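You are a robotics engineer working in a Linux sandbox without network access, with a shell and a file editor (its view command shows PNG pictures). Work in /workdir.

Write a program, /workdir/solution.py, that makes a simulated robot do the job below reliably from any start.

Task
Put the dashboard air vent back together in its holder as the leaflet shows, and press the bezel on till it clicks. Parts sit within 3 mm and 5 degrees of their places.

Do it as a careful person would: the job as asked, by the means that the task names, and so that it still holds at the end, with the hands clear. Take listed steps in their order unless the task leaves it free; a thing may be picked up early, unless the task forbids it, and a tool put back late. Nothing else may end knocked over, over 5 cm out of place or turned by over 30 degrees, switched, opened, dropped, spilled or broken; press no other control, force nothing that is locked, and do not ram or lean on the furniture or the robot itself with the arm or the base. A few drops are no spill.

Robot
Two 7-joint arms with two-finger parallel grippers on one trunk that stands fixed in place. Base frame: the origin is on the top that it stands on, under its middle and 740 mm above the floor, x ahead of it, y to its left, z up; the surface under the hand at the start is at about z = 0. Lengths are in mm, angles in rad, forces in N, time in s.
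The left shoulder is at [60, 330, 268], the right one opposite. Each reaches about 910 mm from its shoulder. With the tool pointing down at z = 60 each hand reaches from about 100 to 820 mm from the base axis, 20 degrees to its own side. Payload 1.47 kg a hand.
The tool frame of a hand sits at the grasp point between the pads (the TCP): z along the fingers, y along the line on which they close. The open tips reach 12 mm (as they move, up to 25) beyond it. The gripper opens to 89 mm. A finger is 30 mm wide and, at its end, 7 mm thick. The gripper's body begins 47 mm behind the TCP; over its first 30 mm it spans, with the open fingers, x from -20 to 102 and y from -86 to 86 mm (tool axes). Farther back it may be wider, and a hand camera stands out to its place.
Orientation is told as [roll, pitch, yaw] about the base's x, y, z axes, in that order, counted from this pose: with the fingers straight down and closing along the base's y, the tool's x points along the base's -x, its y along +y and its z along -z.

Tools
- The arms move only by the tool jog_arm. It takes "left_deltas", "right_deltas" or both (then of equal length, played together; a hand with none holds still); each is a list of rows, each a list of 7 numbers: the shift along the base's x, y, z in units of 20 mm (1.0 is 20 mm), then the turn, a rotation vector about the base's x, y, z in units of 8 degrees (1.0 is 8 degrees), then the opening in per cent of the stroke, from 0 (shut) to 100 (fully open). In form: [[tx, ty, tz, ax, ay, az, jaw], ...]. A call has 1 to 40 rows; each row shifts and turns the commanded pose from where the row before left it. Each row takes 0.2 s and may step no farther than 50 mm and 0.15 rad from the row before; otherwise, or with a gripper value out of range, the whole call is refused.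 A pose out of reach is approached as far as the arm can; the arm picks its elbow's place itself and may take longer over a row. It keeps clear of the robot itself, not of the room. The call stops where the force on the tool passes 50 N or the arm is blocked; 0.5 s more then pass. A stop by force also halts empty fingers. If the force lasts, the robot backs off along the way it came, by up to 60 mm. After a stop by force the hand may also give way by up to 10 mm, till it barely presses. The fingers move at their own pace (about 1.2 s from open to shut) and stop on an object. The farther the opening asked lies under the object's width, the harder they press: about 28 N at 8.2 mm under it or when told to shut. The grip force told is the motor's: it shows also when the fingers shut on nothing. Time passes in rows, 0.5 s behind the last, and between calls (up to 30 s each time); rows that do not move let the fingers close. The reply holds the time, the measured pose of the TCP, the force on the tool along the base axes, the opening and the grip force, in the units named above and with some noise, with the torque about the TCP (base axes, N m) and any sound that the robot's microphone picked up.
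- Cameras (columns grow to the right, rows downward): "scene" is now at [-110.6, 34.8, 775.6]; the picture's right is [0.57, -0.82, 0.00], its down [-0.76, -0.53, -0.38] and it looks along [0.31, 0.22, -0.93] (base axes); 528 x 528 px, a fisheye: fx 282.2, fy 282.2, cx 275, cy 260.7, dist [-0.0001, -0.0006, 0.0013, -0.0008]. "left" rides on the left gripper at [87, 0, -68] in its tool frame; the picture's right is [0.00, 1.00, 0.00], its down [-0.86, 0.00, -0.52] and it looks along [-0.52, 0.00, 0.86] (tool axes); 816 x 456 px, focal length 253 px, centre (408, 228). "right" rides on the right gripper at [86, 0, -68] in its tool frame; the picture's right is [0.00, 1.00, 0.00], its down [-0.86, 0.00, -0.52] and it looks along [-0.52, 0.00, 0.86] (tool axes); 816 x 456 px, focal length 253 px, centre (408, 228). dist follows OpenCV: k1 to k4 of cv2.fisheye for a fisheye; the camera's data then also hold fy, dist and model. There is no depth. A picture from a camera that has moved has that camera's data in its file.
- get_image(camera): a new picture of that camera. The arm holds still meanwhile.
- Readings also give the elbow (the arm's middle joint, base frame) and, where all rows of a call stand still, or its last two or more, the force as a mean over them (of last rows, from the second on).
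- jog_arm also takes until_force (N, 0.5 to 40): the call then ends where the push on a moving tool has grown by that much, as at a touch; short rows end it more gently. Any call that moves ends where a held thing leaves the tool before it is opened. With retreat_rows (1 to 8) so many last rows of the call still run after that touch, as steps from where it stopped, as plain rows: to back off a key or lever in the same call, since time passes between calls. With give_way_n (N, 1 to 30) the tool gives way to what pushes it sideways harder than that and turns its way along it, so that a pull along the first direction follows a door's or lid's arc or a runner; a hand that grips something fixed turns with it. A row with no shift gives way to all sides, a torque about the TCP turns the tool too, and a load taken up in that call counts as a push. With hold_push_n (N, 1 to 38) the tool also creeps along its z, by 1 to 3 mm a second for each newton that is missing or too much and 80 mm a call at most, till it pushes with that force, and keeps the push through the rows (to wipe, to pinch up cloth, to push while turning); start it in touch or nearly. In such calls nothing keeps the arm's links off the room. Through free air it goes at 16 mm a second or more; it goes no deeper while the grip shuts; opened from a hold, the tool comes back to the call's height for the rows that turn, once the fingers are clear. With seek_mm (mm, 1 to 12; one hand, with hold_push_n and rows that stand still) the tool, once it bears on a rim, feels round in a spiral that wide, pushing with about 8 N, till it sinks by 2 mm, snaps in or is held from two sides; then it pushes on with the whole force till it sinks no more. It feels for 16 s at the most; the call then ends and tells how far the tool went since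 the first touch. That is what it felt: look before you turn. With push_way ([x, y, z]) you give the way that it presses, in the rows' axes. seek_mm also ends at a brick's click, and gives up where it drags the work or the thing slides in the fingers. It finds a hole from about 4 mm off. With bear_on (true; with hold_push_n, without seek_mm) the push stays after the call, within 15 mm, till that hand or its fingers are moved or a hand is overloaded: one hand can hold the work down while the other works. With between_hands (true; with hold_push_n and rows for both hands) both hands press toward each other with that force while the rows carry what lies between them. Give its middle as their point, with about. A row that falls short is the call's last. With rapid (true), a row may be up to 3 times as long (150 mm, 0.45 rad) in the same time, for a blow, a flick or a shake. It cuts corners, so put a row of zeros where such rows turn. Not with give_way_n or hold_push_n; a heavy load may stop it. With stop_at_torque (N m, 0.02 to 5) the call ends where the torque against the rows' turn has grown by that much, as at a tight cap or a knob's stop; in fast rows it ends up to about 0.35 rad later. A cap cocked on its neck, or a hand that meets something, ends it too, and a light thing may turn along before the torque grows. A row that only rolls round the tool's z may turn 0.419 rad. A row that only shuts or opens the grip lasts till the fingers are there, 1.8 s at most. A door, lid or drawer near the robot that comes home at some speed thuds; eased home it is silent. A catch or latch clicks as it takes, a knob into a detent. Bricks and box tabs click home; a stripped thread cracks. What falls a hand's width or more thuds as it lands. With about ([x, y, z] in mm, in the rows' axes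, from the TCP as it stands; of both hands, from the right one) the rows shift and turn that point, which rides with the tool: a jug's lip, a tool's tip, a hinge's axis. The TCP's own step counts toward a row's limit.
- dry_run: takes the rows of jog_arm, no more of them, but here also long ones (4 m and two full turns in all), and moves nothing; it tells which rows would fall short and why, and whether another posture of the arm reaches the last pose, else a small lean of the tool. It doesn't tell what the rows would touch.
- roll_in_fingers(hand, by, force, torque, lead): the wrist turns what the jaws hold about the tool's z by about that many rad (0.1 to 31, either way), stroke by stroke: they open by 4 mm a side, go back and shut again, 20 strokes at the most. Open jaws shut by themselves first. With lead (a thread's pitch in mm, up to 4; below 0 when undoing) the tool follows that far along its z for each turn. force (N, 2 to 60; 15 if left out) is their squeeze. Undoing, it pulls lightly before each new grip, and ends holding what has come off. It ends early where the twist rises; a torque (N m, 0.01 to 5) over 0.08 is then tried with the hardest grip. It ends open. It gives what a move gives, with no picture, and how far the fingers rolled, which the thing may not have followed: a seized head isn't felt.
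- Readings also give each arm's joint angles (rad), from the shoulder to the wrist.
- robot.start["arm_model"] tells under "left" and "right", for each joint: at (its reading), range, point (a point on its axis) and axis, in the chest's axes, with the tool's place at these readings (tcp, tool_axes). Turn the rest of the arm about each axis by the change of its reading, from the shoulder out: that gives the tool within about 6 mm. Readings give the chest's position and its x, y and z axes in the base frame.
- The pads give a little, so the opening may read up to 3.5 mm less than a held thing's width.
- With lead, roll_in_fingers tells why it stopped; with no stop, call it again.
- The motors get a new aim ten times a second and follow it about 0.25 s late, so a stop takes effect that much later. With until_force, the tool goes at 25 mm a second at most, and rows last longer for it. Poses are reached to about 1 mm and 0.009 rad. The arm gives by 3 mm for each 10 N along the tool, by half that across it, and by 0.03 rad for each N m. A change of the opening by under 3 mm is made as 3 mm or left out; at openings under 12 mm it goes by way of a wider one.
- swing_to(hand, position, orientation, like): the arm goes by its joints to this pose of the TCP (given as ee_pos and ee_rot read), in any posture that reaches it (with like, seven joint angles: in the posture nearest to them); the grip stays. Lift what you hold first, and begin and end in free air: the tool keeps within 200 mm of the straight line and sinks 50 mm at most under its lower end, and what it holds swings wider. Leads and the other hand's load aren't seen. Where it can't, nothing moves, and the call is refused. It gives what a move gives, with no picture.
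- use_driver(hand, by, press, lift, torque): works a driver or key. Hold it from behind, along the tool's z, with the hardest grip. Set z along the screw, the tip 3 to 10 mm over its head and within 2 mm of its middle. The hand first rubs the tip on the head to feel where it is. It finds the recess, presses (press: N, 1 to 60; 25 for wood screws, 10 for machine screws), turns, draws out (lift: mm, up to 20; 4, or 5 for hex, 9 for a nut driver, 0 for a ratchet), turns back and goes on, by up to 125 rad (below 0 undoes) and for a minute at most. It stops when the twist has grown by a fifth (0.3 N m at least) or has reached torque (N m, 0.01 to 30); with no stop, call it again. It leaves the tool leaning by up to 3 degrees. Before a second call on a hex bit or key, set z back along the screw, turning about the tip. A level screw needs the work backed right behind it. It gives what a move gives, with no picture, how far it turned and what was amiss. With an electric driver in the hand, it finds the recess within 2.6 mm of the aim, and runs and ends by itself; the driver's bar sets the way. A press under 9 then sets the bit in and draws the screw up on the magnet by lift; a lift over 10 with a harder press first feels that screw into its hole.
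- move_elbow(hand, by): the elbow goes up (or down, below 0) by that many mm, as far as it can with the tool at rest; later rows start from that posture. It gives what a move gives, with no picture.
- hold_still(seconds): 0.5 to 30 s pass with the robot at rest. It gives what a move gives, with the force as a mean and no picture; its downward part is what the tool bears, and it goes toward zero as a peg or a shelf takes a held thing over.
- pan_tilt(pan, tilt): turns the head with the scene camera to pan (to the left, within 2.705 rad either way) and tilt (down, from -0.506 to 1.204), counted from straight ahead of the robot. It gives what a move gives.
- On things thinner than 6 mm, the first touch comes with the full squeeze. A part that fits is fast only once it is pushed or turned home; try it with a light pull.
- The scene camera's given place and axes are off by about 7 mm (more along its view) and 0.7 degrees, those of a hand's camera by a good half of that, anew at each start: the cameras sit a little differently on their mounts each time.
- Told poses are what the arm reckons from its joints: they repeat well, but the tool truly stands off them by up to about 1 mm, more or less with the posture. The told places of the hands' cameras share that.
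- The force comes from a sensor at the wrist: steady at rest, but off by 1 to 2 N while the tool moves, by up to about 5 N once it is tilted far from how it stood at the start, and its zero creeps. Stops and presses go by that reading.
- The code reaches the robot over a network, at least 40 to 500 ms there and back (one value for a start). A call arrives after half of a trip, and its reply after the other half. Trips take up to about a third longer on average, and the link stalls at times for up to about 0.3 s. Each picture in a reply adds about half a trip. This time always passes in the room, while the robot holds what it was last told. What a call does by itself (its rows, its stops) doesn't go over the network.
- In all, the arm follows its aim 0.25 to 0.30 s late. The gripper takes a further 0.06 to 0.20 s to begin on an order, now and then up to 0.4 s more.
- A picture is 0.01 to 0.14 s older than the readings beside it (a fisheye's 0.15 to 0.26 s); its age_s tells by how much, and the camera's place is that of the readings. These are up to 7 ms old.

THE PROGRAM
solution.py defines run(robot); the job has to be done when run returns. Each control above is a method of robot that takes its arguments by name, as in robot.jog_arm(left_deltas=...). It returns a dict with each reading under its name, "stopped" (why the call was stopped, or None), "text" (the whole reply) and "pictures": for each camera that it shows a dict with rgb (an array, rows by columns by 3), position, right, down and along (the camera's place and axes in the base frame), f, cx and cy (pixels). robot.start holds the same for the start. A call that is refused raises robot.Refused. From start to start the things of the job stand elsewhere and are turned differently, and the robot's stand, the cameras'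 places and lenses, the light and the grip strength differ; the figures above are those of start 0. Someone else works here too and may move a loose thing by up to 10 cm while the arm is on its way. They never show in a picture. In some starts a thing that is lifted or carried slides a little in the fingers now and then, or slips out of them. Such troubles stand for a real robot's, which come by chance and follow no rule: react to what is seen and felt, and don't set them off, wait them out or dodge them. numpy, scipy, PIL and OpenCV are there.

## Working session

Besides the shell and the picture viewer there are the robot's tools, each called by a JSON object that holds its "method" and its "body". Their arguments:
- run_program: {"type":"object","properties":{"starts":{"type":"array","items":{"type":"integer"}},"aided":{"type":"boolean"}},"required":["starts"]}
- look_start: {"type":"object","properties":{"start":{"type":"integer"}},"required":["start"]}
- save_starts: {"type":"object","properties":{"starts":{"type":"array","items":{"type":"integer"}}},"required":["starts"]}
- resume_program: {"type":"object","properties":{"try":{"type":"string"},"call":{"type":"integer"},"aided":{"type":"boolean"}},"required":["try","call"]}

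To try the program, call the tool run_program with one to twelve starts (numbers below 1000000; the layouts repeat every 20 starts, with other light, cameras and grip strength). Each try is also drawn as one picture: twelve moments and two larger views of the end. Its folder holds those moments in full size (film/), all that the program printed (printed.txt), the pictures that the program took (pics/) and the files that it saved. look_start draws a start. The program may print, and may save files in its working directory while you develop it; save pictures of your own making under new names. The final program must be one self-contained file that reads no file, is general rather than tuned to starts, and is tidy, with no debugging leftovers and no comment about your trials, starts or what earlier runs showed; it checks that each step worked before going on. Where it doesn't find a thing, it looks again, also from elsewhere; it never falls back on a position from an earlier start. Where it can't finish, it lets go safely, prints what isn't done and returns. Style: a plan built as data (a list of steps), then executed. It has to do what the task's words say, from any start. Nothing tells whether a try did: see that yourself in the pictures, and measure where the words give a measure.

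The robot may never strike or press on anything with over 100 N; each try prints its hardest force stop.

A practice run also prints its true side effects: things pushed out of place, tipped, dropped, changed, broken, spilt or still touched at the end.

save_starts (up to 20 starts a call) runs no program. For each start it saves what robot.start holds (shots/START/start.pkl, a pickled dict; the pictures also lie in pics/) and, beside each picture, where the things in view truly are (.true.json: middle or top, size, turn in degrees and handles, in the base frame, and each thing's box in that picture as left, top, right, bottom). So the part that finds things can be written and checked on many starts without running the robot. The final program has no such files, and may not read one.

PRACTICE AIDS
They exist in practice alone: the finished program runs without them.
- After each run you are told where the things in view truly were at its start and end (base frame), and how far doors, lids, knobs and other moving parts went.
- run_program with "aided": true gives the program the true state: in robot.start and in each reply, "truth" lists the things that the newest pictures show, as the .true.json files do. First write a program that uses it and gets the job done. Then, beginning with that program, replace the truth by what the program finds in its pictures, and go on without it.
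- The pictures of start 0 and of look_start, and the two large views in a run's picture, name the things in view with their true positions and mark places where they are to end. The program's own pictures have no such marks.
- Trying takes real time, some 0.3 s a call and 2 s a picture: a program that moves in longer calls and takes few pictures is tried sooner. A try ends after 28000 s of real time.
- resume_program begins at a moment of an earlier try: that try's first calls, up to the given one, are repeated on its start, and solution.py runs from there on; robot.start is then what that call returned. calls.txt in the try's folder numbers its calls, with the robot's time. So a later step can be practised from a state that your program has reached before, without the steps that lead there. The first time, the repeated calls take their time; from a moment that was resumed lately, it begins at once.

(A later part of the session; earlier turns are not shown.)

{"method": "run_program", "body": {"starts": [17,1,3,5,8,10,16,19], "aided": true}}

```text
start 17: the program ran to its end; ended at 317 s after 188 calls; force stops 0; side effects: none; picture: runs/013_start17/film.png
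truly, at the start (base frame, mm): silver slat middle [208.0, 439.0, 15.0], turned -101.0 degrees; silver slat middle [252.0, 430.0, 15.0], turned -101.0 degrees; silver slat middle [296.0, 422.0, 15.0], turned -101.0 degrees; silver slat middle [192.0, 357.0, 15.0], turned -101.0 degrees; silver slat middle [236.0, 348.0, 15.0], turned -101.0 degrees; silver slat middle [280.0, 339.0, 15.0], turned -101.0 degrees; white vane middle [187.0, -76.0, 15.0], turned -90.0 degrees; white vane middle [227.0, -76.0, 15.0], turned -90.0 degrees; red thumb wheel middle [209.0, -194.0, 22.0], turned -90.0 degrees; black bezel middle [301.0, -110.0, 11.0], turned -90.0 degrees; air vent leaflet middle [550.0, 95.0, 133.0], turned -86.0 degrees; vent housing middle [250.0, 150.0, 51.0], turned -90.0 degrees; vent holder middle [250.0, 150.0, 19.0], turned -90.0 degrees; grey parts tray middle [255.0, -110.0, 7.0], turned -90.0 degrees; garage door section middle [826.0, 39.0, 427.0], turned to -0.0 degrees (shut 0.0, open 95.0)
truly, at the end (base frame, mm): silver slat middle [249.0, 217.0, 70.0], turned -180.0 degrees; silver slat middle [230.0, 440.0, 6.0], turned 87.0 degrees; silver slat middle [249.0, 176.0, 70.0], turned 180.0 degrees; silver slat middle [191.0, 357.0, 15.0], turned -101.0 degrees; silver slat middle [249.0, 134.0, 70.0], turned -180.0 degrees; silver slat middle [249.0, 113.0, 70.0], turned 180.0 degrees; white vane middle [238.0, 166.0, 46.0], turned -90.0 degrees; white vane middle [260.0, 165.0, 46.0], turned -90.0 degrees; red thumb wheel middle [249.0, 85.0, 74.0], turned -90.0 degrees; black bezel middle [249.0, 150.0, 84.0], turned -90.0 degrees; vent housing middle [249.0, 150.0, 51.0], turned -90.0 degrees; vent holder middle [250.0, 150.0, 19.0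], turned -90.0 degrees; blue parts tray middle [243.0, 389.0, 6.0], turned -101.0 degrees; grey parts tray middle [254.0, -110.0, 7.0], turned -90.0 degrees; air vent leaflet middle [550.0, 95.0, 133.0], turned -86.0 degrees
truly, parts that move: garage door section turns from 0 (shut) to 95 (open) degrees: -0 at the start, -0 to -0 on the way, -0 at the end

start 1: the program ran to its end; ended at 328 s after 207 calls; force stops 0; side effects: none; picture: runs/013_start1/film.png
truly, at the start (base frame, mm): silver slat middle [205.0, 432.0, 15.0], turned -90.0 degrees; silver slat middle [250.0, 432.0, 15.0], turned -90.0 degrees; silver slat middle [295.0, 432.0, 15.0], turned -90.0 degrees; silver slat middle [205.0, 348.0, 15.0], turned -90.0 degrees; silver slat middle [250.0, 348.0, 15.0], turned -90.0 degrees; silver slat middle [295.0, 348.0, 15.0], turned -90.0 degrees; white vane middle [186.0, -81.0, 15.0], turned -87.0 degrees; white vane middle [226.0, -79.0, 15.0], turned -87.0 degrees; red thumb wheel middle [214.0, -197.0, 22.0], turned -87.0 degrees; black bezel middle [301.0, -108.0, 11.0], turned -87.0 degrees; vent housing middle [250.0, 150.0, 51.0], turned -90.0 degrees; air vent leaflet middle [537.0, 152.0, 133.0], turned -97.0 degrees; vent holder middle [250.0, 150.0, 19.0], turned -90.0 degrees; grey parts tray middle [255.0, -111.0, 7.0], turned -87.0 degrees
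truly, at the end (base frame, mm): silver slat middle [249.0, 216.0, 70.0], turned -180.0 degrees; silver slat middle [249.0, 196.0, 70.0], turned 179.0 degrees; silver slat middle [249.0, 175.0, 70.0], turned 180.0 degrees; silver slat middle [249.0, 154.0, 70.0], turned 180.0 degrees; silver slat middle [250.0, 133.0, 70.0], turned -180.0 degrees; silver slat middle [249.0, 112.0, 70.0], turned -180.0 degrees; white vane middle [238.0, 165.0, 46.0], turned -90.0 degrees; white vane middle [260.0, 164.0, 46.0], turned -90.0 degrees; red thumb wheel middle [249.0, 83.0, 74.0], turned -90.0 degrees; black bezel middle [249.0, 149.0, 84.0], turned -90.0 degrees; vent housing middle [249.0, 149.0, 51.0], turned -90.0 degrees; vent holder middle [250.0, 150.0, 19.0], turned -90.0 degrees; blue parts tray middle [250.0, 390.0, 6.0], turned -90.0 degrees; grey parts tray middle [255.0, -111.0, 7.0], turned -87.0 degrees; air vent leaflet middle [537.0, 152.0, 133.0], turned -97.0 degrees

start 3: the program ran to its end; ended at 230 s after 179 calls; force stops 0; side effects: none; picture: runs/013_start3/film.png
truly, at the start (base frame, mm): silver slat middle [193.0, 437.0, 15.0], turned -86.0 degrees; silver slat middle [238.0, 440.0, 15.0], turned -86.0 degrees; silver slat middle [283.0, 443.0, 15.0], turned -86.0 degrees; silver slat middle [198.0, 353.0, 15.0], turned -86.0 degrees; silver slat middle [243.0, 356.0, 15.0], turned -86.0 degrees; silver slat middle [288.0, 359.0, 15.0], turned -86.0 degrees; white vane middle [187.0, -88.0, 15.0], turned -89.0 degrees; white vane middle [227.0, -88.0, 15.0], turned -89.0 degrees; red thumb wheel middle [210.0, -206.0, 22.0], turned -89.0 degrees; black bezel middle [301.0, -121.0, 11.0], turned -89.0 degrees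; air vent leaflet middle [551.0, 147.0, 133.0], turned -85.0 degrees; vent housing middle [250.0, 150.0, 51.0], turned -90.0 degrees; vent holder middle [250.0, 150.0, 19.0], turned -90.0 degrees; grey parts tray middle [255.0, -122.0, 7.0], turned -89.0 degrees; garage door section middle [826.0, 39.0, 427.0], turned to -0.0 degrees (shut 0.0, open 95.0)
truly, at the end (base frame, mm): silver slat middle [250.0, 218.0, 70.0], turned 180.0 degrees; silver slat middle [251.0, 197.0, 70.0], turned -180.0 degrees; silver slat middle [251.0, 176.0, 70.0], turned -180.0 degrees; silver slat middle [199.0, 353.0, 15.0], turned -86.0 degrees; silver slat middle [251.0, 134.0, 70.0], turned -180.0 degrees; silver slat middle [289.0, 351.0, 15.0], turned -86.0 degrees; white vane middle [186.0, -88.0, 15.0], turned -89.0 degrees; white vane middle [262.0, 165.0, 46.0], turned -90.0 degrees; red thumb wheel middle [210.0, -206.0, 22.0], turned -89.0 degrees; black bezel middle [251.0, 150.0, 84.0], turned -90.0 degrees; vent housing middle [251.0, 150.0, 51.0], turned -90.0 degrees; vent holder middle [250.0, 150.0, 19.0], turned -90.0 degrees; blue parts tray middle [241.0, 398.0, 6.0], turned -86.0 degrees; grey parts tray middle [255.0, -122.0, 7.0], turned -89.0 degrees; air vent leaflet middle [551.0, 147.0, 133.0], turned -85.0 degrees
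truly, parts that move: garage door section turns from 0 (shut) to 95 (open) degrees: -0 at the start, -0 to -0 on the way, -0 at the end

start 5: the program ran to its end; ended at 261 s after 204 calls; force stops 0; side effects: none; picture: runs/013_start5/film.png
truly, at the start (base frame, mm): silver slat middle [205.0, 432.0, 15.0], turned -90.0 degrees; silver slat middle [250.0, 432.0, 15.0], turned -90.0 degrees; silver slat middle [295.0, 432.0, 15.0], turned -90.0 degrees; silver slat middle [205.0, 348.0, 15.0], turned -90.0 degrees; silver slat middle [250.0, 348.0, 15.0], turned -90.0 degrees; silver slat middle [295.0, 348.0, 15.0], turned -90.0 degrees; white vane middle [187.0, -78.0, 15.0], turned -89.0 degrees; white vane middle [227.0, -78.0, 15.0], turned -89.0 degrees; red thumb wheel middle [210.0, -196.0, 22.0], turned -89.0 degrees; black bezel middle [302.0, -111.0, 11.0], turned -89.0 degrees; air vent leaflet middle [545.0, 240.0, 133.0], turned -88.0 degrees; vent housing middle [250.0, 150.0, 51.0], turned -90.0 degrees; garage door section middle [826.0, 39.0, 427.0], turned to -0.0 degrees (shut 0.0, open 95.0); grey parts tray middle [256.0, -111.0, 7.0], turned -89.0 degrees; vent holder middle [250.0, 150.0, 19.0], turned -90.0 degrees
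truly, at the end (base frame, mm): silver slat middle [249.0, 216.0, 70.0], turned -180.0 degrees; silver slat middle [248.0, 195.0, 70.0], turned 180.0 degrees; silver slat middle [249.0, 174.0, 70.0], turned 180.0 degrees; silver slat middle [249.0, 153.0, 70.0], turned 180.0 degrees; silver slat middle [249.0, 132.0, 70.0], turned -180.0 degrees; silver slat middle [249.0, 111.0, 70.0], turned -180.0 degrees; white vane middle [238.0, 164.0, 46.0], turned -90.0 degrees; white vane middle [260.0, 164.0, 46.0], turned -90.0 degrees; red thumb wheel middle [249.0, 83.0, 74.0], turned -90.0 degrees; black bezel middle [249.0, 149.0, 84.0], turned -90.0 degrees; vent housing middle [249.0, 149.0, 51.0], turned -90.0 degrees; vent holder middle [250.0, 150.0, 19.0], turned -90.0 degrees; blue parts tray middle [250.0, 390.0, 6.0], turned -90.0 degrees; grey parts tray middle [255.0, -111.0, 7.0], turned -89.0 degrees; air vent leaflet middle [545.0, 240.0, 133.0], turned -88.0 degrees
truly, parts that move: garage door section turns from 0 (shut) to 95 (open) degrees: -0 at the start, -0 to -0 on the way, -0 at the end

start 8: the program ran to its end; ended at 277 s after 202 calls; force stops 0; side effects: none; picture: runs/013_start8/film.png
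truly, at the start (base frame, mm): silver slat middle [198.0, 426.0, 15.0], turned -84.0 degrees; silver slat middle [243.0, 430.0, 15.0], turned -84.0 degrees; silver slat middle [288.0, 435.0, 15.0], turned -84.0 degrees; silver slat middle [206.0, 342.0, 15.0], turned -84.0 degrees; silver slat middle [251.0, 347.0, 15.0], turned -84.0 degrees; silver slat middle [296.0, 351.0, 15.0], turned -84.0 degrees; white vane middle [187.0, -76.0, 15.0], turned -90.0 degrees; white vane middle [227.0, -76.0, 15.0], turned -90.0 degrees; red thumb wheel middle [209.0, -194.0, 22.0], turned -90.0 degrees; black bezel middle [293.0, -120.0, 11.0], turned -103.0 degrees; air vent leaflet middle [531.0, 150.0, 133.0], turned -97.0 degrees; vent housing middle [250.0, 150.0, 51.0], turned -90.0 degrees; grey parts tray middle [255.0, -110.0, 7.0], turned -90.0 degrees; vent holder middle [250.0, 150.0, 19.0], turned -90.0 degrees; garage door section middle [826.0, 39.0, 427.0], turned to -0.0 degrees (shut 0.0, open 95.0)
truly, at the end (base frame, mm): silver slat middle [249.0, 218.0, 70.0], turned 180.0 degrees; silver slat middle [249.0, 197.0, 70.0], turned -180.0 degrees; silver slat middle [249.0, 176.0, 70.0], turned 180.0 degrees; silver slat middle [249.0, 155.0, 70.0], turned 180.0 degrees; silver slat middle [249.0, 135.0, 70.0], turned 180.0 degrees; silver slat middle [248.0, 114.0, 70.0], turned 180.0 degrees; white vane middle [238.0, 165.0, 46.0], turned -90.0 degrees; white vane middle [260.0, 166.0, 46.0], turned -90.0 degrees; red thumb wheel middle [249.0, 85.0, 74.0], turned -90.0 degrees; black bezel middle [249.0, 150.0, 84.0], turned -90.0 degrees; vent housing middle [249.0, 150.0, 51.0], turned -90.0 degrees; vent holder middle [250.0, 150.0, 19.0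], turned -90.0 degrees; blue parts tray middle [246.0, 389.0, 6.0], turned -84.0 degrees; grey parts tray middle [255.0, -110.0, 7.0], turned -90.0 degrees; air vent leaflet middle [531.0, 150.0, 133.0], turned -97.0 degrees
truly, parts that move: garage door section turns from 0 (shut) to 95 (open) degrees: -0 at the start, -0 to -0 on the way, -0 at the end

start 10: the program ran to its end; ended at 307 s after 196 calls; force stops 0; side effects: none; picture: runs/013_start10/film.png
truly, at the start (base frame, mm): silver slat middle [198.0, 432.0, 15.0], turned -89.0 degrees; silver slat middle [243.0, 433.0, 15.0], turned -89.0 degrees; silver slat middle [288.0, 434.0, 15.0], turned -89.0 degrees; silver slat middle [200.0, 348.0, 15.0], turned -89.0 degrees; silver slat middle [245.0, 349.0, 15.0], turned -89.0 degrees; silver slat middle [290.0, 350.0, 15.0], turned -89.0 degrees; white vane middle [182.0, -105.0, 15.0], turned -77.0 degrees; white vane middle [221.0, -96.0, 15.0], turned -77.0 degrees; red thumb wheel middle [229.0, -215.0, 22.0], turned -77.0 degrees; black bezel middle [300.0, -113.0, 11.0], turned -77.0 degrees; air vent leaflet middle [539.0, 74.0, 133.0], turned -92.0 degrees; vent housing middle [250.0, 150.0, 51.0], turned -90.0 degrees; vent holder middle [250.0, 150.0, 19.0], turned -90.0 degrees; grey parts tray middle [255.0, -123.0, 7.0], turned -77.0 degrees
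truly, at the end (base frame, mm): silver slat middle [250.0, 216.0, 70.0], turned 180.0 degrees; silver slat middle [249.0, 196.0, 70.0], turned -180.0 degrees; silver slat middle [249.0, 174.0, 70.0], turned 180.0 degrees; silver slat middle [200.0, 348.0, 15.0], turned -89.0 degrees; silver slat middle [249.0, 133.0, 70.0], turned 180.0 degrees; silver slat middle [248.0, 112.0, 70.0], turned -180.0 degrees; white vane middle [238.0, 165.0, 46.0], turned -90.0 degrees; white vane middle [260.0, 164.0, 46.0], turned -90.0 degrees; red thumb wheel middle [249.0, 82.0, 74.0], turned -90.0 degrees; black bezel middle [249.0, 149.0, 84.0], turned -90.0 degrees; vent housing middle [249.0, 149.0, 51.0], turned -90.0 degrees; vent holder middle [250.0, 150.0, 19.0], turned -90.0 degrees; blue parts tray middle [244.0, 391.0, 6.0], turned -89.0 degrees; grey parts tray middle [256.0, -123.0, 7.0], turned -77.0 degrees; air vent leaflet middle [539.0, 74.0, 133.0], turned -92.0 degrees

start 16: the program ran to its end; ended at 367 s after 299 calls; force stops 0; side effects: none; picture: runs/013_start16/film.png
truly, at the start (base frame, mm): silver slat middle [155.0, 532.0, 15.0], turned -90.0 degrees; silver slat middle [200.0, 532.0, 15.0], turned -90.0 degrees; silver slat middle [245.0, 532.0, 15.0], turned -90.0 degrees; silver slat middle [155.0, 448.0, 15.0], turned -90.0 degrees; silver slat middle [200.0, 448.0, 15.0], turned -90.0 degrees; silver slat middle [245.0, 448.0, 15.0], turned -90.0 degrees; white vane middle [138.0, -18.0, 15.0], turned -67.0 degrees; white vane middle [175.0, -2.0, 15.0], turned -67.0 degrees; red thumb wheel middle [204.0, -118.0, 22.0], turned -67.0 degrees; black bezel middle [256.0, -5.0, 11.0], turned -67.0 degrees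; air vent leaflet middle [512.0, 170.0, 133.0], turned -87.0 degrees; garage door section middle [777.0, 139.0, 427.0], turned to -0.0 degrees (shut 0.0, open 95.0); grey parts tray middle [214.0, -23.0, 7.0], turned -67.0 degrees; vent housing middle [200.0, 250.0, 51.0], turned -90.0 degrees
truly, at the end (base frame, mm): silver slat middle [155.0, 525.0, 15.0], turned -90.0 degrees; silver slat middle [201.0, 295.0, 70.0], turned 180.0 degrees; silver slat middle [201.0, 274.0, 70.0], turned 179.0 degrees; silver slat middle [201.0, 255.0, 70.0], turned 180.0 degrees; silver slat middle [199.0, 238.0, 73.0], turned -166.0 degrees; silver slat middle [200.0, 215.0, 72.0], turned 180.0 degrees; white vane middle [54.0, 189.0, 2.0], turned -64.0 degrees; white vane middle [197.0, 250.0, 49.0], turned -74.0 degrees; red thumb wheel middle [200.0, 184.0, 78.0], turned -90.0 degrees; black bezel middle [201.0, 249.0, 84.0], turned -90.0 degrees; vent housing middle [201.0, 249.0, 51.0], turned -90.0 degrees; vent holder middle [200.0, 250.0, 19.0], turned -90.0 degrees; blue parts tray middle [201.0, 490.0, 6.0], turned -90.0 degrees; grey parts tray middle [215.0, -22.0, 7.0], turned -67.0 degrees; air vent leaflet middle [512.0, 170.0, 133.0], turned -87.0 degrees
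truly, parts that move: garage door section turns from 0 (shut) to 95 (open) degrees: -0 at the start, -0 to -0 on the way, -0 at the end

start 19: the program ran to its end; ended at 311 s after 286 calls; force stops 0; side effects: none; picture: runs/013_start19/film.png
truly, at the start (base frame, mm): silver slat middle [149.0, 543.0, 15.0], turned -95.0 degrees; silver slat middle [194.0, 539.0, 15.0], turned -95.0 degrees; silver slat middle [239.0, 535.0, 15.0], turned -95.0 degrees; silver slat middle [143.0, 459.0, 15.0], turned -95.0 degrees; silver slat middle [188.0, 455.0, 15.0], turned -95.0 degrees; silver slat middle [233.0, 452.0, 15.0], turned -95.0 degrees; white vane middle [137.0, 24.0, 15.0], turned -90.0 degrees; white vane middle [177.0, 24.0, 15.0], turned -90.0 degrees; red thumb wheel middle [159.0, -94.0, 22.0], turned -90.0 degrees; black bezel middle [251.0, -10.0, 11.0], turned -90.0 degrees; air vent leaflet middle [485.0, 321.0, 133.0], turned -81.0 degrees; grey parts tray middle [205.0, -10.0, 7.0], turned -90.0 degrees; vent housing middle [200.0, 250.0, 51.0], turned -90.0 degrees; garage door section middle [776.0, 139.0, 427.0], turned to -0.0 degrees (shut 0.0, open 95.0); blue parts tray middle [191.0, 497.0, 6.0], turned -95.0 degrees; vent holder middle [200.0, 250.0, 19.0], turned -90.0 degrees
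truly, at the end (base frame, mm): silver slat middle [150.0, 543.0, 15.0], turned -95.0 degrees; silver slat middle [194.0, 539.0, 15.0], turned -95.0 degrees; silver slat middle [239.0, 535.0, 15.0], turned -95.0 degrees; silver slat middle [143.0, 459.0, 15.0], turned -95.0 degrees; silver slat middle [199.0, 233.0, 70.0], turned 180.0 degrees; silver slat middle [199.0, 212.0, 70.0], turned -180.0 degrees; white vane middle [99.0, 204.0, 2.0], turned -92.0 degrees; white vane middle [192.0, 262.0, 36.0], turned -90.0 degrees; red thumb wheel middle [199.0, 183.0, 74.0], turned -90.0 degrees; black bezel middle [199.0, 249.0, 84.0], turned -90.0 degrees; vent housing middle [199.0, 249.0, 51.0], turned -90.0 degrees; vent holder middle [200.0, 250.0, 19.0], turned -90.0 degrees; blue parts tray middle [191.0, 497.0, 6.0], turned -95.0 degrees; grey parts tray middle [205.0, -10.0, 7.0], turned -90.0 degrees; air vent leaflet middle [485.0, 321.0, 133.0], turned -81.0 degrees
truly, parts that move: garage door section turns from 0 (shut) to 95 (open) degrees: -0 at the start, -0 to -0 on the way, -0 at the end
```

```bash
cd /workdir; for s in 3 19; do echo ==== $s; cut -c1-150 runs/013_start$s/out.txt | grep -v "held down\|held lifted"; done
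```

```text
==== 3
VANE
   at grip [-0.3 -0.3 -0.2] None
   held gripped [-0.5  0.2 25.3] tilt 0 yaw -89.0 w 3.2 24.7
   F [-0.2 -0.2 -0.2] [ 0.1 -0.   0. ]
   held above [-0.7  0.1 25.6] tilt 1 yaw -90.0 w 3.2 25.1
   down 0 [array([0.2, 0.1])] [  0.6   0.5 100. ] None F [-0.2 -0.1 -0.3]
   PUT vane [ 0.  0. 46.] -90.0 0
VANE
   at grip [-0.3  0.1  0.1] None
   held gripped [-0.4  0.1 25.6] tilt 0 yaw -89.0 w 3.2 24.7
   F [ 0.1 -0.3  1.3] [0.1 0.  0. ]
      ! 42.1 stopped in row 3 (right hand): the held thing left the tool; the commanded pose is now the
      resync [186.5 -88.3  65.8] [ 0.   0.  -1.6]
   LOST vane [([186.0, -88.0, 15.0], -89.0, 0), ([262.0, 165.0, 46.0], -90.0, 0)]
SLAT 0 [288. 359.  15.] [ 2.  -0.2 -1.   2.5  2.9 -0.8 -2. ]
   at grip [ 0.   0.4 -0.4] None
   held gripped [-0.3  0.1 25. ] tilt 1 yaw -86.0 w 3.2 25.1
   F [-0.1  0.3  0.1] [-0.1 -0.   0. ]
      ! 74.8 stopped in row 3 (left hand): the held thing left the tool; the commanded pose is now the 
      resync [287.9 359.   65.9] [ 0.  -0.  -1.5]
   LOST slat [([193.0, 437.0, 15.0], -86.0, 0), ([238.0, 440.0, 15.0], -86.0, 0), ([283.0, 443.0, 15.0], -86.0, 0), ([198.0, 353.0, 15.0], -86.0, 0), 
SLAT 1 [243. 356.  15.] [ 1.6 -0.3 -1.5  2.6  2.7 -0.6 -1. ]
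   at grip [ 0.4  0.  -0.1] None
   held gripped [ 0.1 -0.6 25.4] tilt 1 yaw -86.0 w 3.2 25.1
   F [-0.6  0.2  0.1] [-0.  -0.1  0. ]
   held above [-0.5  0.5 25.5] tilt 1 yaw -180.0 w 3.2 24.8
   down 0 [array([ 0.2, -0.3])] [ -0.1  -0.1 100.4] None F [-0.3  0.2  0.3]
   PUT slat [ 0.  -0.5 70. ] -180.0 0
SLAT 2 [198. 353.  15.] [ 2.4 -0.4 -1.4  2.4  2.7 -0.9 -1.8]
   LEAN 0.2
      ! 102.0 left hand out of reach, approached as far as the arm can: row 2 (row 2: the arm would meet
      resync [205.4 352.9  59.4] [ 0.2  0.  -1.5]
      ! 102.9 left hand out of reach, approached as far as the arm can: row 1 (row 1: the arm would meet
      resync [205.4 353.   59.4] [ 0.2  0.  -1.5]
   at grip [ 7.4  0.  18.9] None
   held gripped [  0.3 -14.   42.8] tilt 0 yaw -86.0 w 0.0 22.6
   F [-0.2  0.2  0.3] [-0. -0. -0.]
   LOST slat [([193.0, 437.0, 15.0], -86.0, 0), ([238.0, 440.0, 15.0], -86.0, 0), ([283.0, 443.0, 15.0], -86.0, 0), ([198.0, 353.0, 15.0], -86.0, 0), 
SLAT 3 [283. 443.  15.] [ 1.1 -0.5 -0.9  2.9  2.5 -0.7 -0.7]
   at grip [ 0.1 -0.7  0. ] None
   held gripped [ 0.7 -0.2 25.7] tilt 0 yaw -86.0 w 3.2 25.1
   F [-0.5  0.2  0.2] [-0.1 -0.1 -0. ]
   held above [-0.3  0.  25. ] tilt 0 yaw -180.0 w 3.2 25.4
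   down 0 [array([-0.2,  0.6])] [ -0.2   0.4 100.8] None F [-0.2  0.2  0.5]
   PUT slat [ 0.   0.5 70. ] -180.0 0
SLAT 4 [238. 440.  15.] [ 2.2 -0.6 -1.2  2.5  2.5 -1.  -1.6]
   at grip [0.1 0.1 0.2] None
   held gripped [-0.2 -0.1 25.7] tilt 1 yaw -86.0 w 3.2 24.7
   F [-0.5 -0.4  0.6] [ 0.1 -0.1  0. ]
   held above [-0.8 -0.5 25.1] tilt 1 yaw -180.0 w 3.2 24.9
      ! 145.0 stopped in row 4 (left hand): the force on the tool changed by as much as was asked; the c
   down 0 [array([-0.1,  0.3])] [ -0.3   0.4 108.4] STOP F [-0.2  0.   0.5]
   down 1.2 [array([0.2, 0.1])] [ -0.1  -0.2 100.3] None F [-0.3  0.   0.6]
   PUT slat [ 0.  -0.5 70. ] -180.0 0
SLAT 5 [193. 437.  15.] [ 2.1 -0.6 -1.1  2.5  2.5 -1.  -1.7]
   at grip [0.6 0.3 0. ] None
   held gripped [-0.2 -0.8 25.4] tilt 1 yaw -86.0 w 3.2 25.5
   F [-0.3  0.   0.1] [-0. -0. -0.]
   held above [-0.5 -0.1 25.7] tilt 1 yaw -180.0 w 3.2 24.9
   down 0 [array([ 0. , -0.5])] [  0.   -0.2 100.5] None F [-0.2  0.2 -0.1]
   PUT slat [-1.  -0.5 70. ] -180.0 0
WHEEL
      ! 186.7 right hand out of reach, approached as far as the arm can: row 1 (row 1: the arm would mee
      resync [ 209.5 -206.2   74.8] [ 0.   0.  -3.1]
   at grip [-0.5 -0.2 21.8] None
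   held gripped [ 0.4 -0.4 52.7] tilt 5 yaw -89.0 w 0.0 23.0
   F [ 0.  -0.3  0.3] [ 0.1  0.  -0. ]
   LOST wheel [([210.0, -206.0, 22.0], -89.0, 5)]
BEZEL
   at grip [0.2 0.4 0.2] None
   held gripped [-0.3 -0.  17.5] tilt 0 yaw -89.0 w 60.0 27.2
   F [-0.5 -0.2  0.1] [-0.  -0.1 -0. ]
   held above [ 0.2 -0.1 17.1] tilt 0 yaw -90.0 w 60.0 26.5
      ! 211.9 stopped in row 8 (right hand): the force on the tool changed by as much as was asked; the 
   down 0 [array([ 0.7, -0.1])] [  0.2   0.  102.8] STOP F [-0.3 -0.1  0.6]
   PUT bezel [ 0.  0. 85.] -90.0 0
      ! 219.8 stopped in row 6 (right hand): the force on the tool changed by as much as was asked; the 
   touch [252.2 151.5 104.4]
   push 10 [0. 0.] [252.1 152.2 104.2] [   0.    -0.1 -148.2] [-2.3 -2.8  9.2] [-15. -12.  -3.] 89.3
   push 16 [-0.7 -0.8] [252.1 152.3 104. ] [   0.    -0.1 -148.3] [-1.9 -5.5 14.7] [-22.  -6.  -2.] 89.3
      ! 226.0 heard: snap
   push 21 [-0.6 -1.6] [251.6 151.9 103. ] [   0.     0.1 -148.3] [-2.6 -4.  18.6] [-34. -10.  -5.] 89.3
      resync [250.5 148.8 121.9] [-0.  -0.  -2.6]
   up [250.5 148.8 121.9]
[(' slat', [250.0, 218.0, 70.0], 0), (' slat', [251.0, 197.0, 70.0], 0), (' slat', [251.0, 176.0, 70.0], 0), (' slat', [199.0, 353.0, 15.0], 0), (' sl
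==== 19
      ! 6.1 right hand out of reach, approached as far as the arm can: row 3 (row 3: the arm would mee
      resync [221.  250.2 130.2] [ 0.   0.  -0.3]
      ! 7.0 right hand out of reach, approached as far as the arm can: row 1 (row 1: the arm would mee
      resync [220.9 250.2 130.2] [ 0.   0.  -0.3]
VANE
      ! 8.4 right hand out of reach, approached as far as the arm can: row 1 (row 1: the arm would mee
      resync [221.2 250.2 131.1] [ 0.   0.  -0.3]
   at grip [-0.3  0.2  0.3] None
   held gripped [-0.1  0.3 25.7] tilt 0 yaw -90.0 w 3.2 24.8
   F [ 0.4 -0.3  0. ] [ 0.  0. -0.]
      ! 17.9 right hand out of reach, approached as far as the arm can: row 9 (row 9: the arm would mee
      resync [201.6 206.  147.7] [-0.   0.  -1.6]
   held above [ 0.  -0.5 25.7] tilt 0 yaw -90.0 w 3.2 25.2
      ! 20.6 right hand out of reach, approached as far as the arm can: row 10 (row 10: the arm would m
      resync [204.9 230.  125.9] [-0.   0.  -1.6]
      resync [204.8 229.9 126. ] [-0.   0.  -1.6]
   down 0 [array([ -5.1, -34. ])] [ -5.2 -34.1 126. ] None F [ 0.  -0.6 -0.4]
      ! 26.0 right hand out of reach, approached as far as the arm can: row 1 (row 1: the arm would mee
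      resync [204.8 230.4 124.1] [-0.   0.  -1.6]
      resync [204.9 230.4 124.1] [-0.   0.  -1.6]
   down 1.2 [array([ -5.2, -34.8])] [ -5.1 -34.8 124.1] None F [ 0.  -0.1 -0.1]
      ! 31.2 right hand out of reach, approached as far as the arm can: row 1 (row 1: the arm would mee
      resync [204.9 230.4 124.1] [-0.   0.  -1.6]
      resync [204.8 230.4 124.1] [-0.   0.  -1.6]
   down -1.2 [array([ -5.1, -32.4])] [ -5.2 -32.4 124.1] None F [ 0.1 -0.1 -0.2]
      ! 36.5 right hand out of reach, approached as far as the arm can: row 1 (row 1: the arm would mee
      resync [204.8 230.4 124.1] [-0.   0.  -1.6]
      resync [204.9 230.4 124.1] [-0.   0.  -1.6]
   down 2.4 [array([ -5.2, -36. ])] [ -5.1 -36.  124.1] None F [ 0.1 -0.1 -0.2]
      ! 41.7 right hand out of reach, approached as far as the arm can: row 1 (row 1: the arm would mee
      resync [204.9 230.4 124.1] [-0.   0.  -1.6]
      resync [204.8 230.4 124.1] [-0.   0.  -1.6]
   down -2.4 [array([ -5.1, -31.2])] [ -5.2 -31.2 124.1] None F [ 0.1 -0.1 -0.1]
      ! 46.9 right hand out of reach, approached as far as the arm can: row 1 (row 1: the arm would mee
      resync [204.8 230.4 124.1] [-0.   0.  -1.6]
      resync [204.8 230.4 124.1] [-0.   0.  -1.6]
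   down 3.6 [array([ -5.2, -37.2])] [ -5.2 -37.2 124.1] None F [ 0.1 -0.1 -0.2]
      ! 52.4 right hand out of reach, approached as far as the arm can: row 1 (row 1: the arm would mee
      resync [204.8 230.4 124.1] [-0.   0.  -1.6]
      resync [204.9 230.4 124.1] [-0.   0.  -1.6]
   down -3.6 [array([ -5.2, -30. ])] [ -5.1 -30.  124.1] None F [ 0.1 -0.2 -0.2]
   PUT vane [ -5. -23.  66.] -90.0 37
VANE
   at grip [-0.1  0.1  0.9] None
   held gripped [-0.2 -0.  25.2] tilt 0 yaw -90.0 w 3.2 24.3
   F [ 0.  -0.3  0.1] [ 0.1 -0.   0. ]
      ! 71.5 right hand out of reach, approached as far as the arm can: row 8 (row 8: the arm would mee
      resync [169.  173.6 147.5] [-0.   0.  -1.6]
   held above [-0.6  0.  25.5] tilt 0 yaw -90.0 w 3.2 24.6
      ! 72.5 right hand out of reach, approached as far as the arm can: row 2 (row 2: the arm would mee
      resync [169.6 174.7 146.5] [-0.   0.  -1.6]
      resync [169.6 174.6 146.6] [-0.   0.  -1.6]
   down 0 [array([-18.4, -89.3])] [-18.4 -89.4 146.6] None F [ 0.4 -0.3 -0.1]
      ! 83.4 right hand out of reach, approached as far as the arm can: row 9 (row 9: the arm would mee
      resync [174.6 202.3 118.4] [-0.   0.  -1.6]
      resync [174.6 202.2 118.5] [-0.   0.  -1.6]
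   down 1.2 [array([-13.4, -62.9])] [-13.4 -63.  118.5] None F [ 0.2  0.  -0.1]
      ! 89.4 right hand out of reach, approached as far as the arm can: row 1 (row 1: the arm would mee
      resync [175.1 202.5 124.1] [-0.   0.  -1.6]
      resync [175.1 202.5 124.1] [-0.   0.  -1.6]
   down -1.2 [array([-12.9, -60.3])] [-12.9 -60.3 124.1] None F [ 0.3 -0.1 -0.3]
      ! 95.6 right hand out of reach, approached as far as the arm can: row 1 (row 1: the arm would mee
      resync [175.1 202.5 124.1] [-0.   0.  -1.6]
      resync [175.1 202.5 124.1] [-0.   0.  -1.6]
   down 2.4 [array([-12.9, -63.9])] [-12.9 -63.9 124.1] None F [ 0.3  0.  -0.3]
      ! 102.1 right hand out of reach, approached as far as the arm can: row 1 (row 1: the arm would mee
      resync [175.1 202.5 124.1] [-0.   0.  -1.6]
      resync [175.1 202.5 124.1] [-0.   0.  -1.6]
   down -2.4 [array([-12.9, -59.1])] [-12.9 -59.1 124.1] None F [ 0.3  0.  -0.3]
      ! 108.3 right hand out of reach, approached as far as the arm can: row 1 (row 1: the arm would mee
      resync [175.1 202.5 124.2] [-0.   0.  -1.6]
      resync [175.1 202.5 124.1] [-0.   0.  -1.6]
   down 3.6 [array([-12.9, -65.1])] [-12.9 -65.1 124.1] None F [ 0.4  0.  -0.2]
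      ! 114.7 right hand out of reach, approached as far as the arm can: row 1 (row 1: the arm would mee
      resync [175.1 202.5 124.1] [-0.   0.  -1.6]
      resync [175.  202.5 124.1] [-0.   0.  -1.6]
   down -3.6 [array([-12.9, -57.9])] [-13.  -57.9 124.1] None F [ 0.4  0.  -0.4]
      ! 122.2 right hand out of reach, approached as far as the arm can: row 1 (row 1: the arm would mee
      resync [175.  202.6 125.1] [-0.   0.  -1.6]
   PUT vane [ 5. -1. 36.] -90.0 83
      ! 123.6 right hand out of reach, approached as far as the arm can: row 1 (row 1: the arm would mee
      resync [175.  202.6 125. ] [-0.   0.  -1.6]
      ! 136.7 left hand out of reach, approached as far as the arm can: row 4 (row 4: the arm would meet
      resync [199.5 365.6 164.5] [ 0.   0.  -1.6]
SLAT 0 [233. 452.  15.] [ 1.8 -0.8 -0.7  2.9  2.5 -1.  -1.5]
   at grip [ 0.3 -0.1  0. ] None
   held gripped [ 0.3 -0.1 25.5] tilt 1 yaw -95.0 w 3.2 25.2
   F [-0.8 -0.4  0.2] [ 0.1 -0.1  0. ]
   held above [-0.3 -0.3 24.5] tilt 1 yaw -180.0 w 3.2 25.4
      ! 153.8 stopped in row 3 (left hand): the force on the tool changed by as much as was asked; the c
   down 0 [] [  1.4   0.1 127.1] STOP F [-0.1 -0.1  0.6]
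      resync [200.8 211.5 126.8] [-0.  -0.  -3.1]
      ! 155.6 stopped in row 2 (left hand): the force on the tool changed by as much as was asked; the c
   down 1.2 [] [  0.7  -0.1 126.9] STOP F [-0.1 -0.5  0.7]
      ! 157.5 stopped in row 2 (left hand): the force on the tool changed by as much as was asked; the c
   down -1.2 [] [  2.4   0.  126.6] STOP F [0.  0.  0.3]
      resync [201.2 211.6 126.6] [-0.  -0.  -3.1]
      ! 159.3 stopped in row 2 (left hand): the force on the tool changed by as much as was asked; the c
   down 2.4 [] [ -0.1   0.  126.7] STOP F [-0.1 -0.4  0.9]
      ! 161.1 stopped in row 2 (left hand): the force on the tool changed by as much as was asked; the c
   down -2.4 [] [  4.6   0.  126.6] STOP F [-0.5 -0.5  0.8]
      resync [201.4 211.7 126.5] [ 0.  -0.  -3.1]
      ! 163.0 stopped in row 2 (left hand): the force on the tool changed by as much as was asked; the c
   down 3.6 [] [ -1.    0.3 126.2] STOP F [-0.4 -0.3  0.1]
      ! 166.7 stopped in row 5 (left hand): the force on the tool changed by as much as was asked; the c
   down -3.6 [array([1.5, 1.4])] [  1.4   1.  107.5] STOP F [-0.3 -0.1  0.5]
   PUT slat [ 0.   0.5 70. ] 180.0 0
SLAT 1 [188. 455.  15.] [ 2.  -0.7 -0.9  2.7  2.5 -1.  -1.6]
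   at grip [-0.3  0.5  0.3] None
   held gripped [-0.6  0.4 25.8] tilt 0 yaw -95.0 w 3.2 25.5
   F [-0.5 -0.3 -0.2] [ 0.1 -0.1  0. ]
   held above [-0.4  0.3 25.2] tilt 0 yaw -180.0 w 3.2 24.7
   down 0 [array([0.2, 0.6])] [  0.    0.2 100.4] None F [-0.1 -0.2  0. ]
   PUT slat [ 0.  -0.5 70. ] -180.0 0
SLAT 2 [143. 459.  15.] [ 1.9 -0.7 -0.8  2.8  2.5 -1.  -1.6]
      ! 193.1 left hand out of reach, approached as far as the arm can: row 6 (row 6: the arm would meet
      resync [179.  315.8 134.4] [-0.   0.  -2.6]
      ! 193.9 left hand out of reach, approached as far as the arm can: row 1 (row 1: the arm would meet
      resync [179.1 315.7 134.5] [-0.   0.  -2.6]
   LEAN 0.2
      ! 195.1 left hand out of reach, approached as far as the arm can: row 1 (row 1: the arm would meet
      resync [177.5 320.3 131.2] [ 0.   0.  -2.6]
      ! 195.9 left hand out of reach, approached as far as the arm can: row 1 (row 1: the arm would meet
      resync [177.7 320.2 131.3] [ 0.   0.  -2.6]
   at grip [  34.7 -138.8   90.8] None
   held gripped [-32.2  85.6  60.5] tilt 0 yaw -180.0 w 0.0 23.2
   F [-0.3 -0.2  0.1] [ 0.  -0.1  0. ]
      ! 199.3 left hand out of reach, approached as far as the arm can: row 7 (row 7: the arm would meet
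      resync [179.5 320.4 111.4] [ 0.   0.  -2.2]
   LOST slat [([143.0, 459.0, 15.0], -95.0, 0), ([199.0, 232.0, 70.0], -180.0, 0), ([199.0, 212.0, 70.0], 180.0, 0)]
SLAT 3 [239. 535.  15.] [ 0.4 -0.5 -0.2  2.9  3.  -0.8 -1.9]
      ! 200.8 left hand out of reach, approached as far as the arm can: row 1 (row 1: the arm would meet
      resync [179.7 320.4 124.7] [ 0.   0.  -2.2]
      ! 201.7 left hand out of reach, approached as far as the arm can: row 1 (row 1: the arm would meet
      resync [179.6 320.4 124.7] [ 0.   0.  -2.2]
   LEAN 0.2
      ! 202.8 left hand out of reach, approached as far as the arm can: row 1 (row 1: the arm would meet
      resync [179.6 320.4 124.7] [ 0.   0.  -2.2]
      ! 203.6 left hand out of reach, approached as far as the arm can: row 1 (row 1: the arm would meet
      resync [179.6 320.4 124.7] [ 0.   0.  -2.2]
   at grip [  36.6 -138.6   84.2] None
   held gripped [-61.1  67.3  54.4] tilt 0 yaw -180.0 w 0.0 23.1
   F [-0.3 -0.1 -0.3] [ 0.  -0.1  0. ]
      ! 206.3 left hand out of reach, approached as far as the arm can: row 5 (row 5: the arm would meet
      resync [181.1 321.  121.8] [ 0.   0.  -2.1]
   LOST slat [([143.0, 459.0, 15.0], -95.0, 0), ([199.0, 232.0, 70.0], -180.0, 0), ([199.0, 212.0, 70.0], 180.0, 0)]
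SLAT 4 [194. 539.  15.] [ 0.4 -0.6 -0.2  2.9  3.  -0.8 -1.7]
      ! 207.5 left hand out of reach, approached as far as the arm can: row 2 (row 2: the arm would meet
      resync [181.5 320.8 135. ] [ 0.   0.  -2.1]
      ! 208.3 left hand out of reach, approached as far as the arm can: row 1 (row 1: the arm would meet
      resync [180.7 321.3 133.9] [ 0.   0.  -2.1]
   LEAN 0.2
      ! 209.5 left hand out of reach, approached as far as the arm can: row 1 (row 1: the arm would meet
      resync [180.7 321.2 134. ] [ 0.   0.  -2.1]
      ! 210.2 left hand out of reach, approached as far as the arm can: row 1 (row 1: the arm would meet
      resync [180.7 321.3 134. ] [ 0.   0.  -2.1]
   at grip [  37.7 -137.7   93.5] None
   held gripped [-71.6  57.9  63.8] tilt 0 yaw -180.0 w 0.0 22.8
   F [-0.1 -0.3 -0.3] [ 0. -0.  0.]
      ! 213.2 left hand out of reach, approached as far as the arm can: row 6 (row 6: the arm would meet
      resync [182.6 321.6 127.5] [ 0.  0. -2.]
   LOST slat [([143.0, 459.0, 15.0], -95.0, 0), ([199.0, 232.0, 70.0], -180.0, 0), ([199.0, 212.0, 70.0], 180.0, 0)]
SLAT 5 [149. 543.  15.] [ 0.3 -0.6 -0.2  2.9  3.  -0.8 -1.7]
      ! 214.4 left hand out of reach, approached as far as the arm can: row 2 (row 2: the arm would meet
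      resync [181.7 324.6 135.4] [ 0.   0.  -1.9]
      ! 215.2 left hand out of reach, approached as far as the arm can: row 1 (row 1: the arm would meet
      resync [181.3 325.9 135.4] [ 0.   0.  -1.9]
   LEAN 0.2
      ! 216.3 left hand out of reach, approached as far as the arm can: row 1 (row 1: the arm would meet
      resync [181.3 325.9 135.4] [ 0.   0.  -1.9]
      ! 217.1 left hand out of reach, approached as far as the arm can: row 1 (row 1: the arm would meet
      resync [181.3 325.9 134.2] [ 0.   0.  -1.9]
   at grip [  38.3 -133.1   93.7] None
   held gripped [-80.7  50.8  64.4] tilt 0 yaw -180.0 w 0.0 22.4
   F [-0.4 -0.4 -0.2] [ 0.1 -0.1  0. ]
      ! 220.1 left hand out of reach, approached as far as the arm can: row 6 (row 6: the arm would meet
      resync [183.4 325.7 128.1] [-0.   0.  -1.9]
   LOST slat [([143.0, 459.0, 15.0], -95.0, 0), ([199.0, 232.0, 70.0], -180.0, 0), ([199.0, 212.0, 70.0], 180.0, 0)]
WHEEL
   at grip [0.3 0.  0.2] None
   held gripped [-0.5  0.1 31.3] tilt 6 yaw -90.0 w 12.0 27.9
   F [ 0.2  0.2 -0.1] [0. 0. 0.]
   held above [-0.4 -0.  30.9] tilt 6 yaw -90.0 w 12.0 28.0
      ! 243.3 stopped in row 10 (right hand): the force on the tool changed by as much as was asked; the
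   down 0 [array([-0.3, -1.1])] [  0.4   0.3 106.4] STOP F [0.2 0.2 0.1]
   PUT wheel [ 0.  0. 74.] -90.0 15
BEZEL
   at grip [ 0.4  0.  -0.2] None
   held gripped [ 0.1  0.4 17.5] tilt 0 yaw -90.0 w 60.0 27.1
   F [0.1 0.  0. ] [0.1 0.  0. ]
   held above [ 0.5 -0.5 24.6] tilt 2 yaw -90.0 w 60.0 27.0
      ! 266.7 stopped in row 8 (right hand): the force on the tool changed by as much as was asked; the 
   down 0 [array([-0.2, -0.6])] [  0.4  -0.4 111.8] STOP F [0.3 0.2 0.6]
      ! 271.2 stopped in row 7 (right hand): the force on the tool changed by as much as was asked; the 
   down 1.2 [array([-0.2, -0.5])] [  0.4  -1.5 111.6] STOP F [ 0.4 -0.6  1. ]
      ! 276.0 stopped in row 8 (right hand): the force on the tool changed by as much as was asked; the 
   down -1.2 [array([-0.5,  0.7])] [  0.2   1.  111.6] STOP F [0.2 0.  0.3]
      ! 280.2 stopped in row 5 (right hand): the force on the tool changed by as much as was asked; the 
   down 2.4 [array([-0.2, -1.1])] [ -0.1  -0.7 116.1] STOP F [ 0.3  0.  -0.4]
      ! 284.9 stopped in row 7 (right hand): the force on the tool changed by as much as was asked; the 
   down -2.4 [array([0.6, 0.6])] [  0.1   2.  111.2] STOP F [0.6 0.2 0.6]
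      ! 289.4 stopped in row 5 (right hand): the force on the tool changed by as much as was asked; the 
   down 3.6 [array([ 0.2, -1.1])] [ -0.5  -1.3 115.4] STOP F [ 0.1 -0.3  0.3]
      ! 294.2 stopped in row 8 (right hand): the force on the tool changed by as much as was asked; the 
   down -3.6 [array([0.2, 2.5])] [  0.    1.6 111.1] STOP F [1.  0.2 0.2]
   PUT bezel [ 0.  0. 85.] -90.0 0
      ! 301.2 stopped in row 6 (right hand): the force on the tool changed by as much as was asked; the 
   touch [198.9 249.3 104.5]
   push 10 [0. 0.] [198.6 250.4 104.1] [   0.1    0.  -148.3] [ 0.2 -3.4  9.1] [-9.  2.  0.] 89.1
   push 16 [ 0.1 -1. ] [198.6 250.4 104. ] [   0.2    0.1 -148.2] [-0.7 -5.4 16.2] [-25.   4.  -1.] 89.1
      ! 307.2 heard: snap
   push 21 [-0.2 -1.6] [198.6 249.7 103. ] [   0.2    0.2 -148.2] [ 0.2 -3.5 19.8] [-35.  -1.   2.] 89.1
      resync [198.4 245.8 118.6] [ 0.   0.  -2.6]
   up [198.4 245.8 118.6]
[(' slat', [150.0, 543.0, 15.0], 0), (' slat', [194.0, 539.0, 15.0], 0), (' slat', [239.0, 535.0, 15.0], 0), (' slat', [143.0, 459.0, 15.0], 0), (' sl
```

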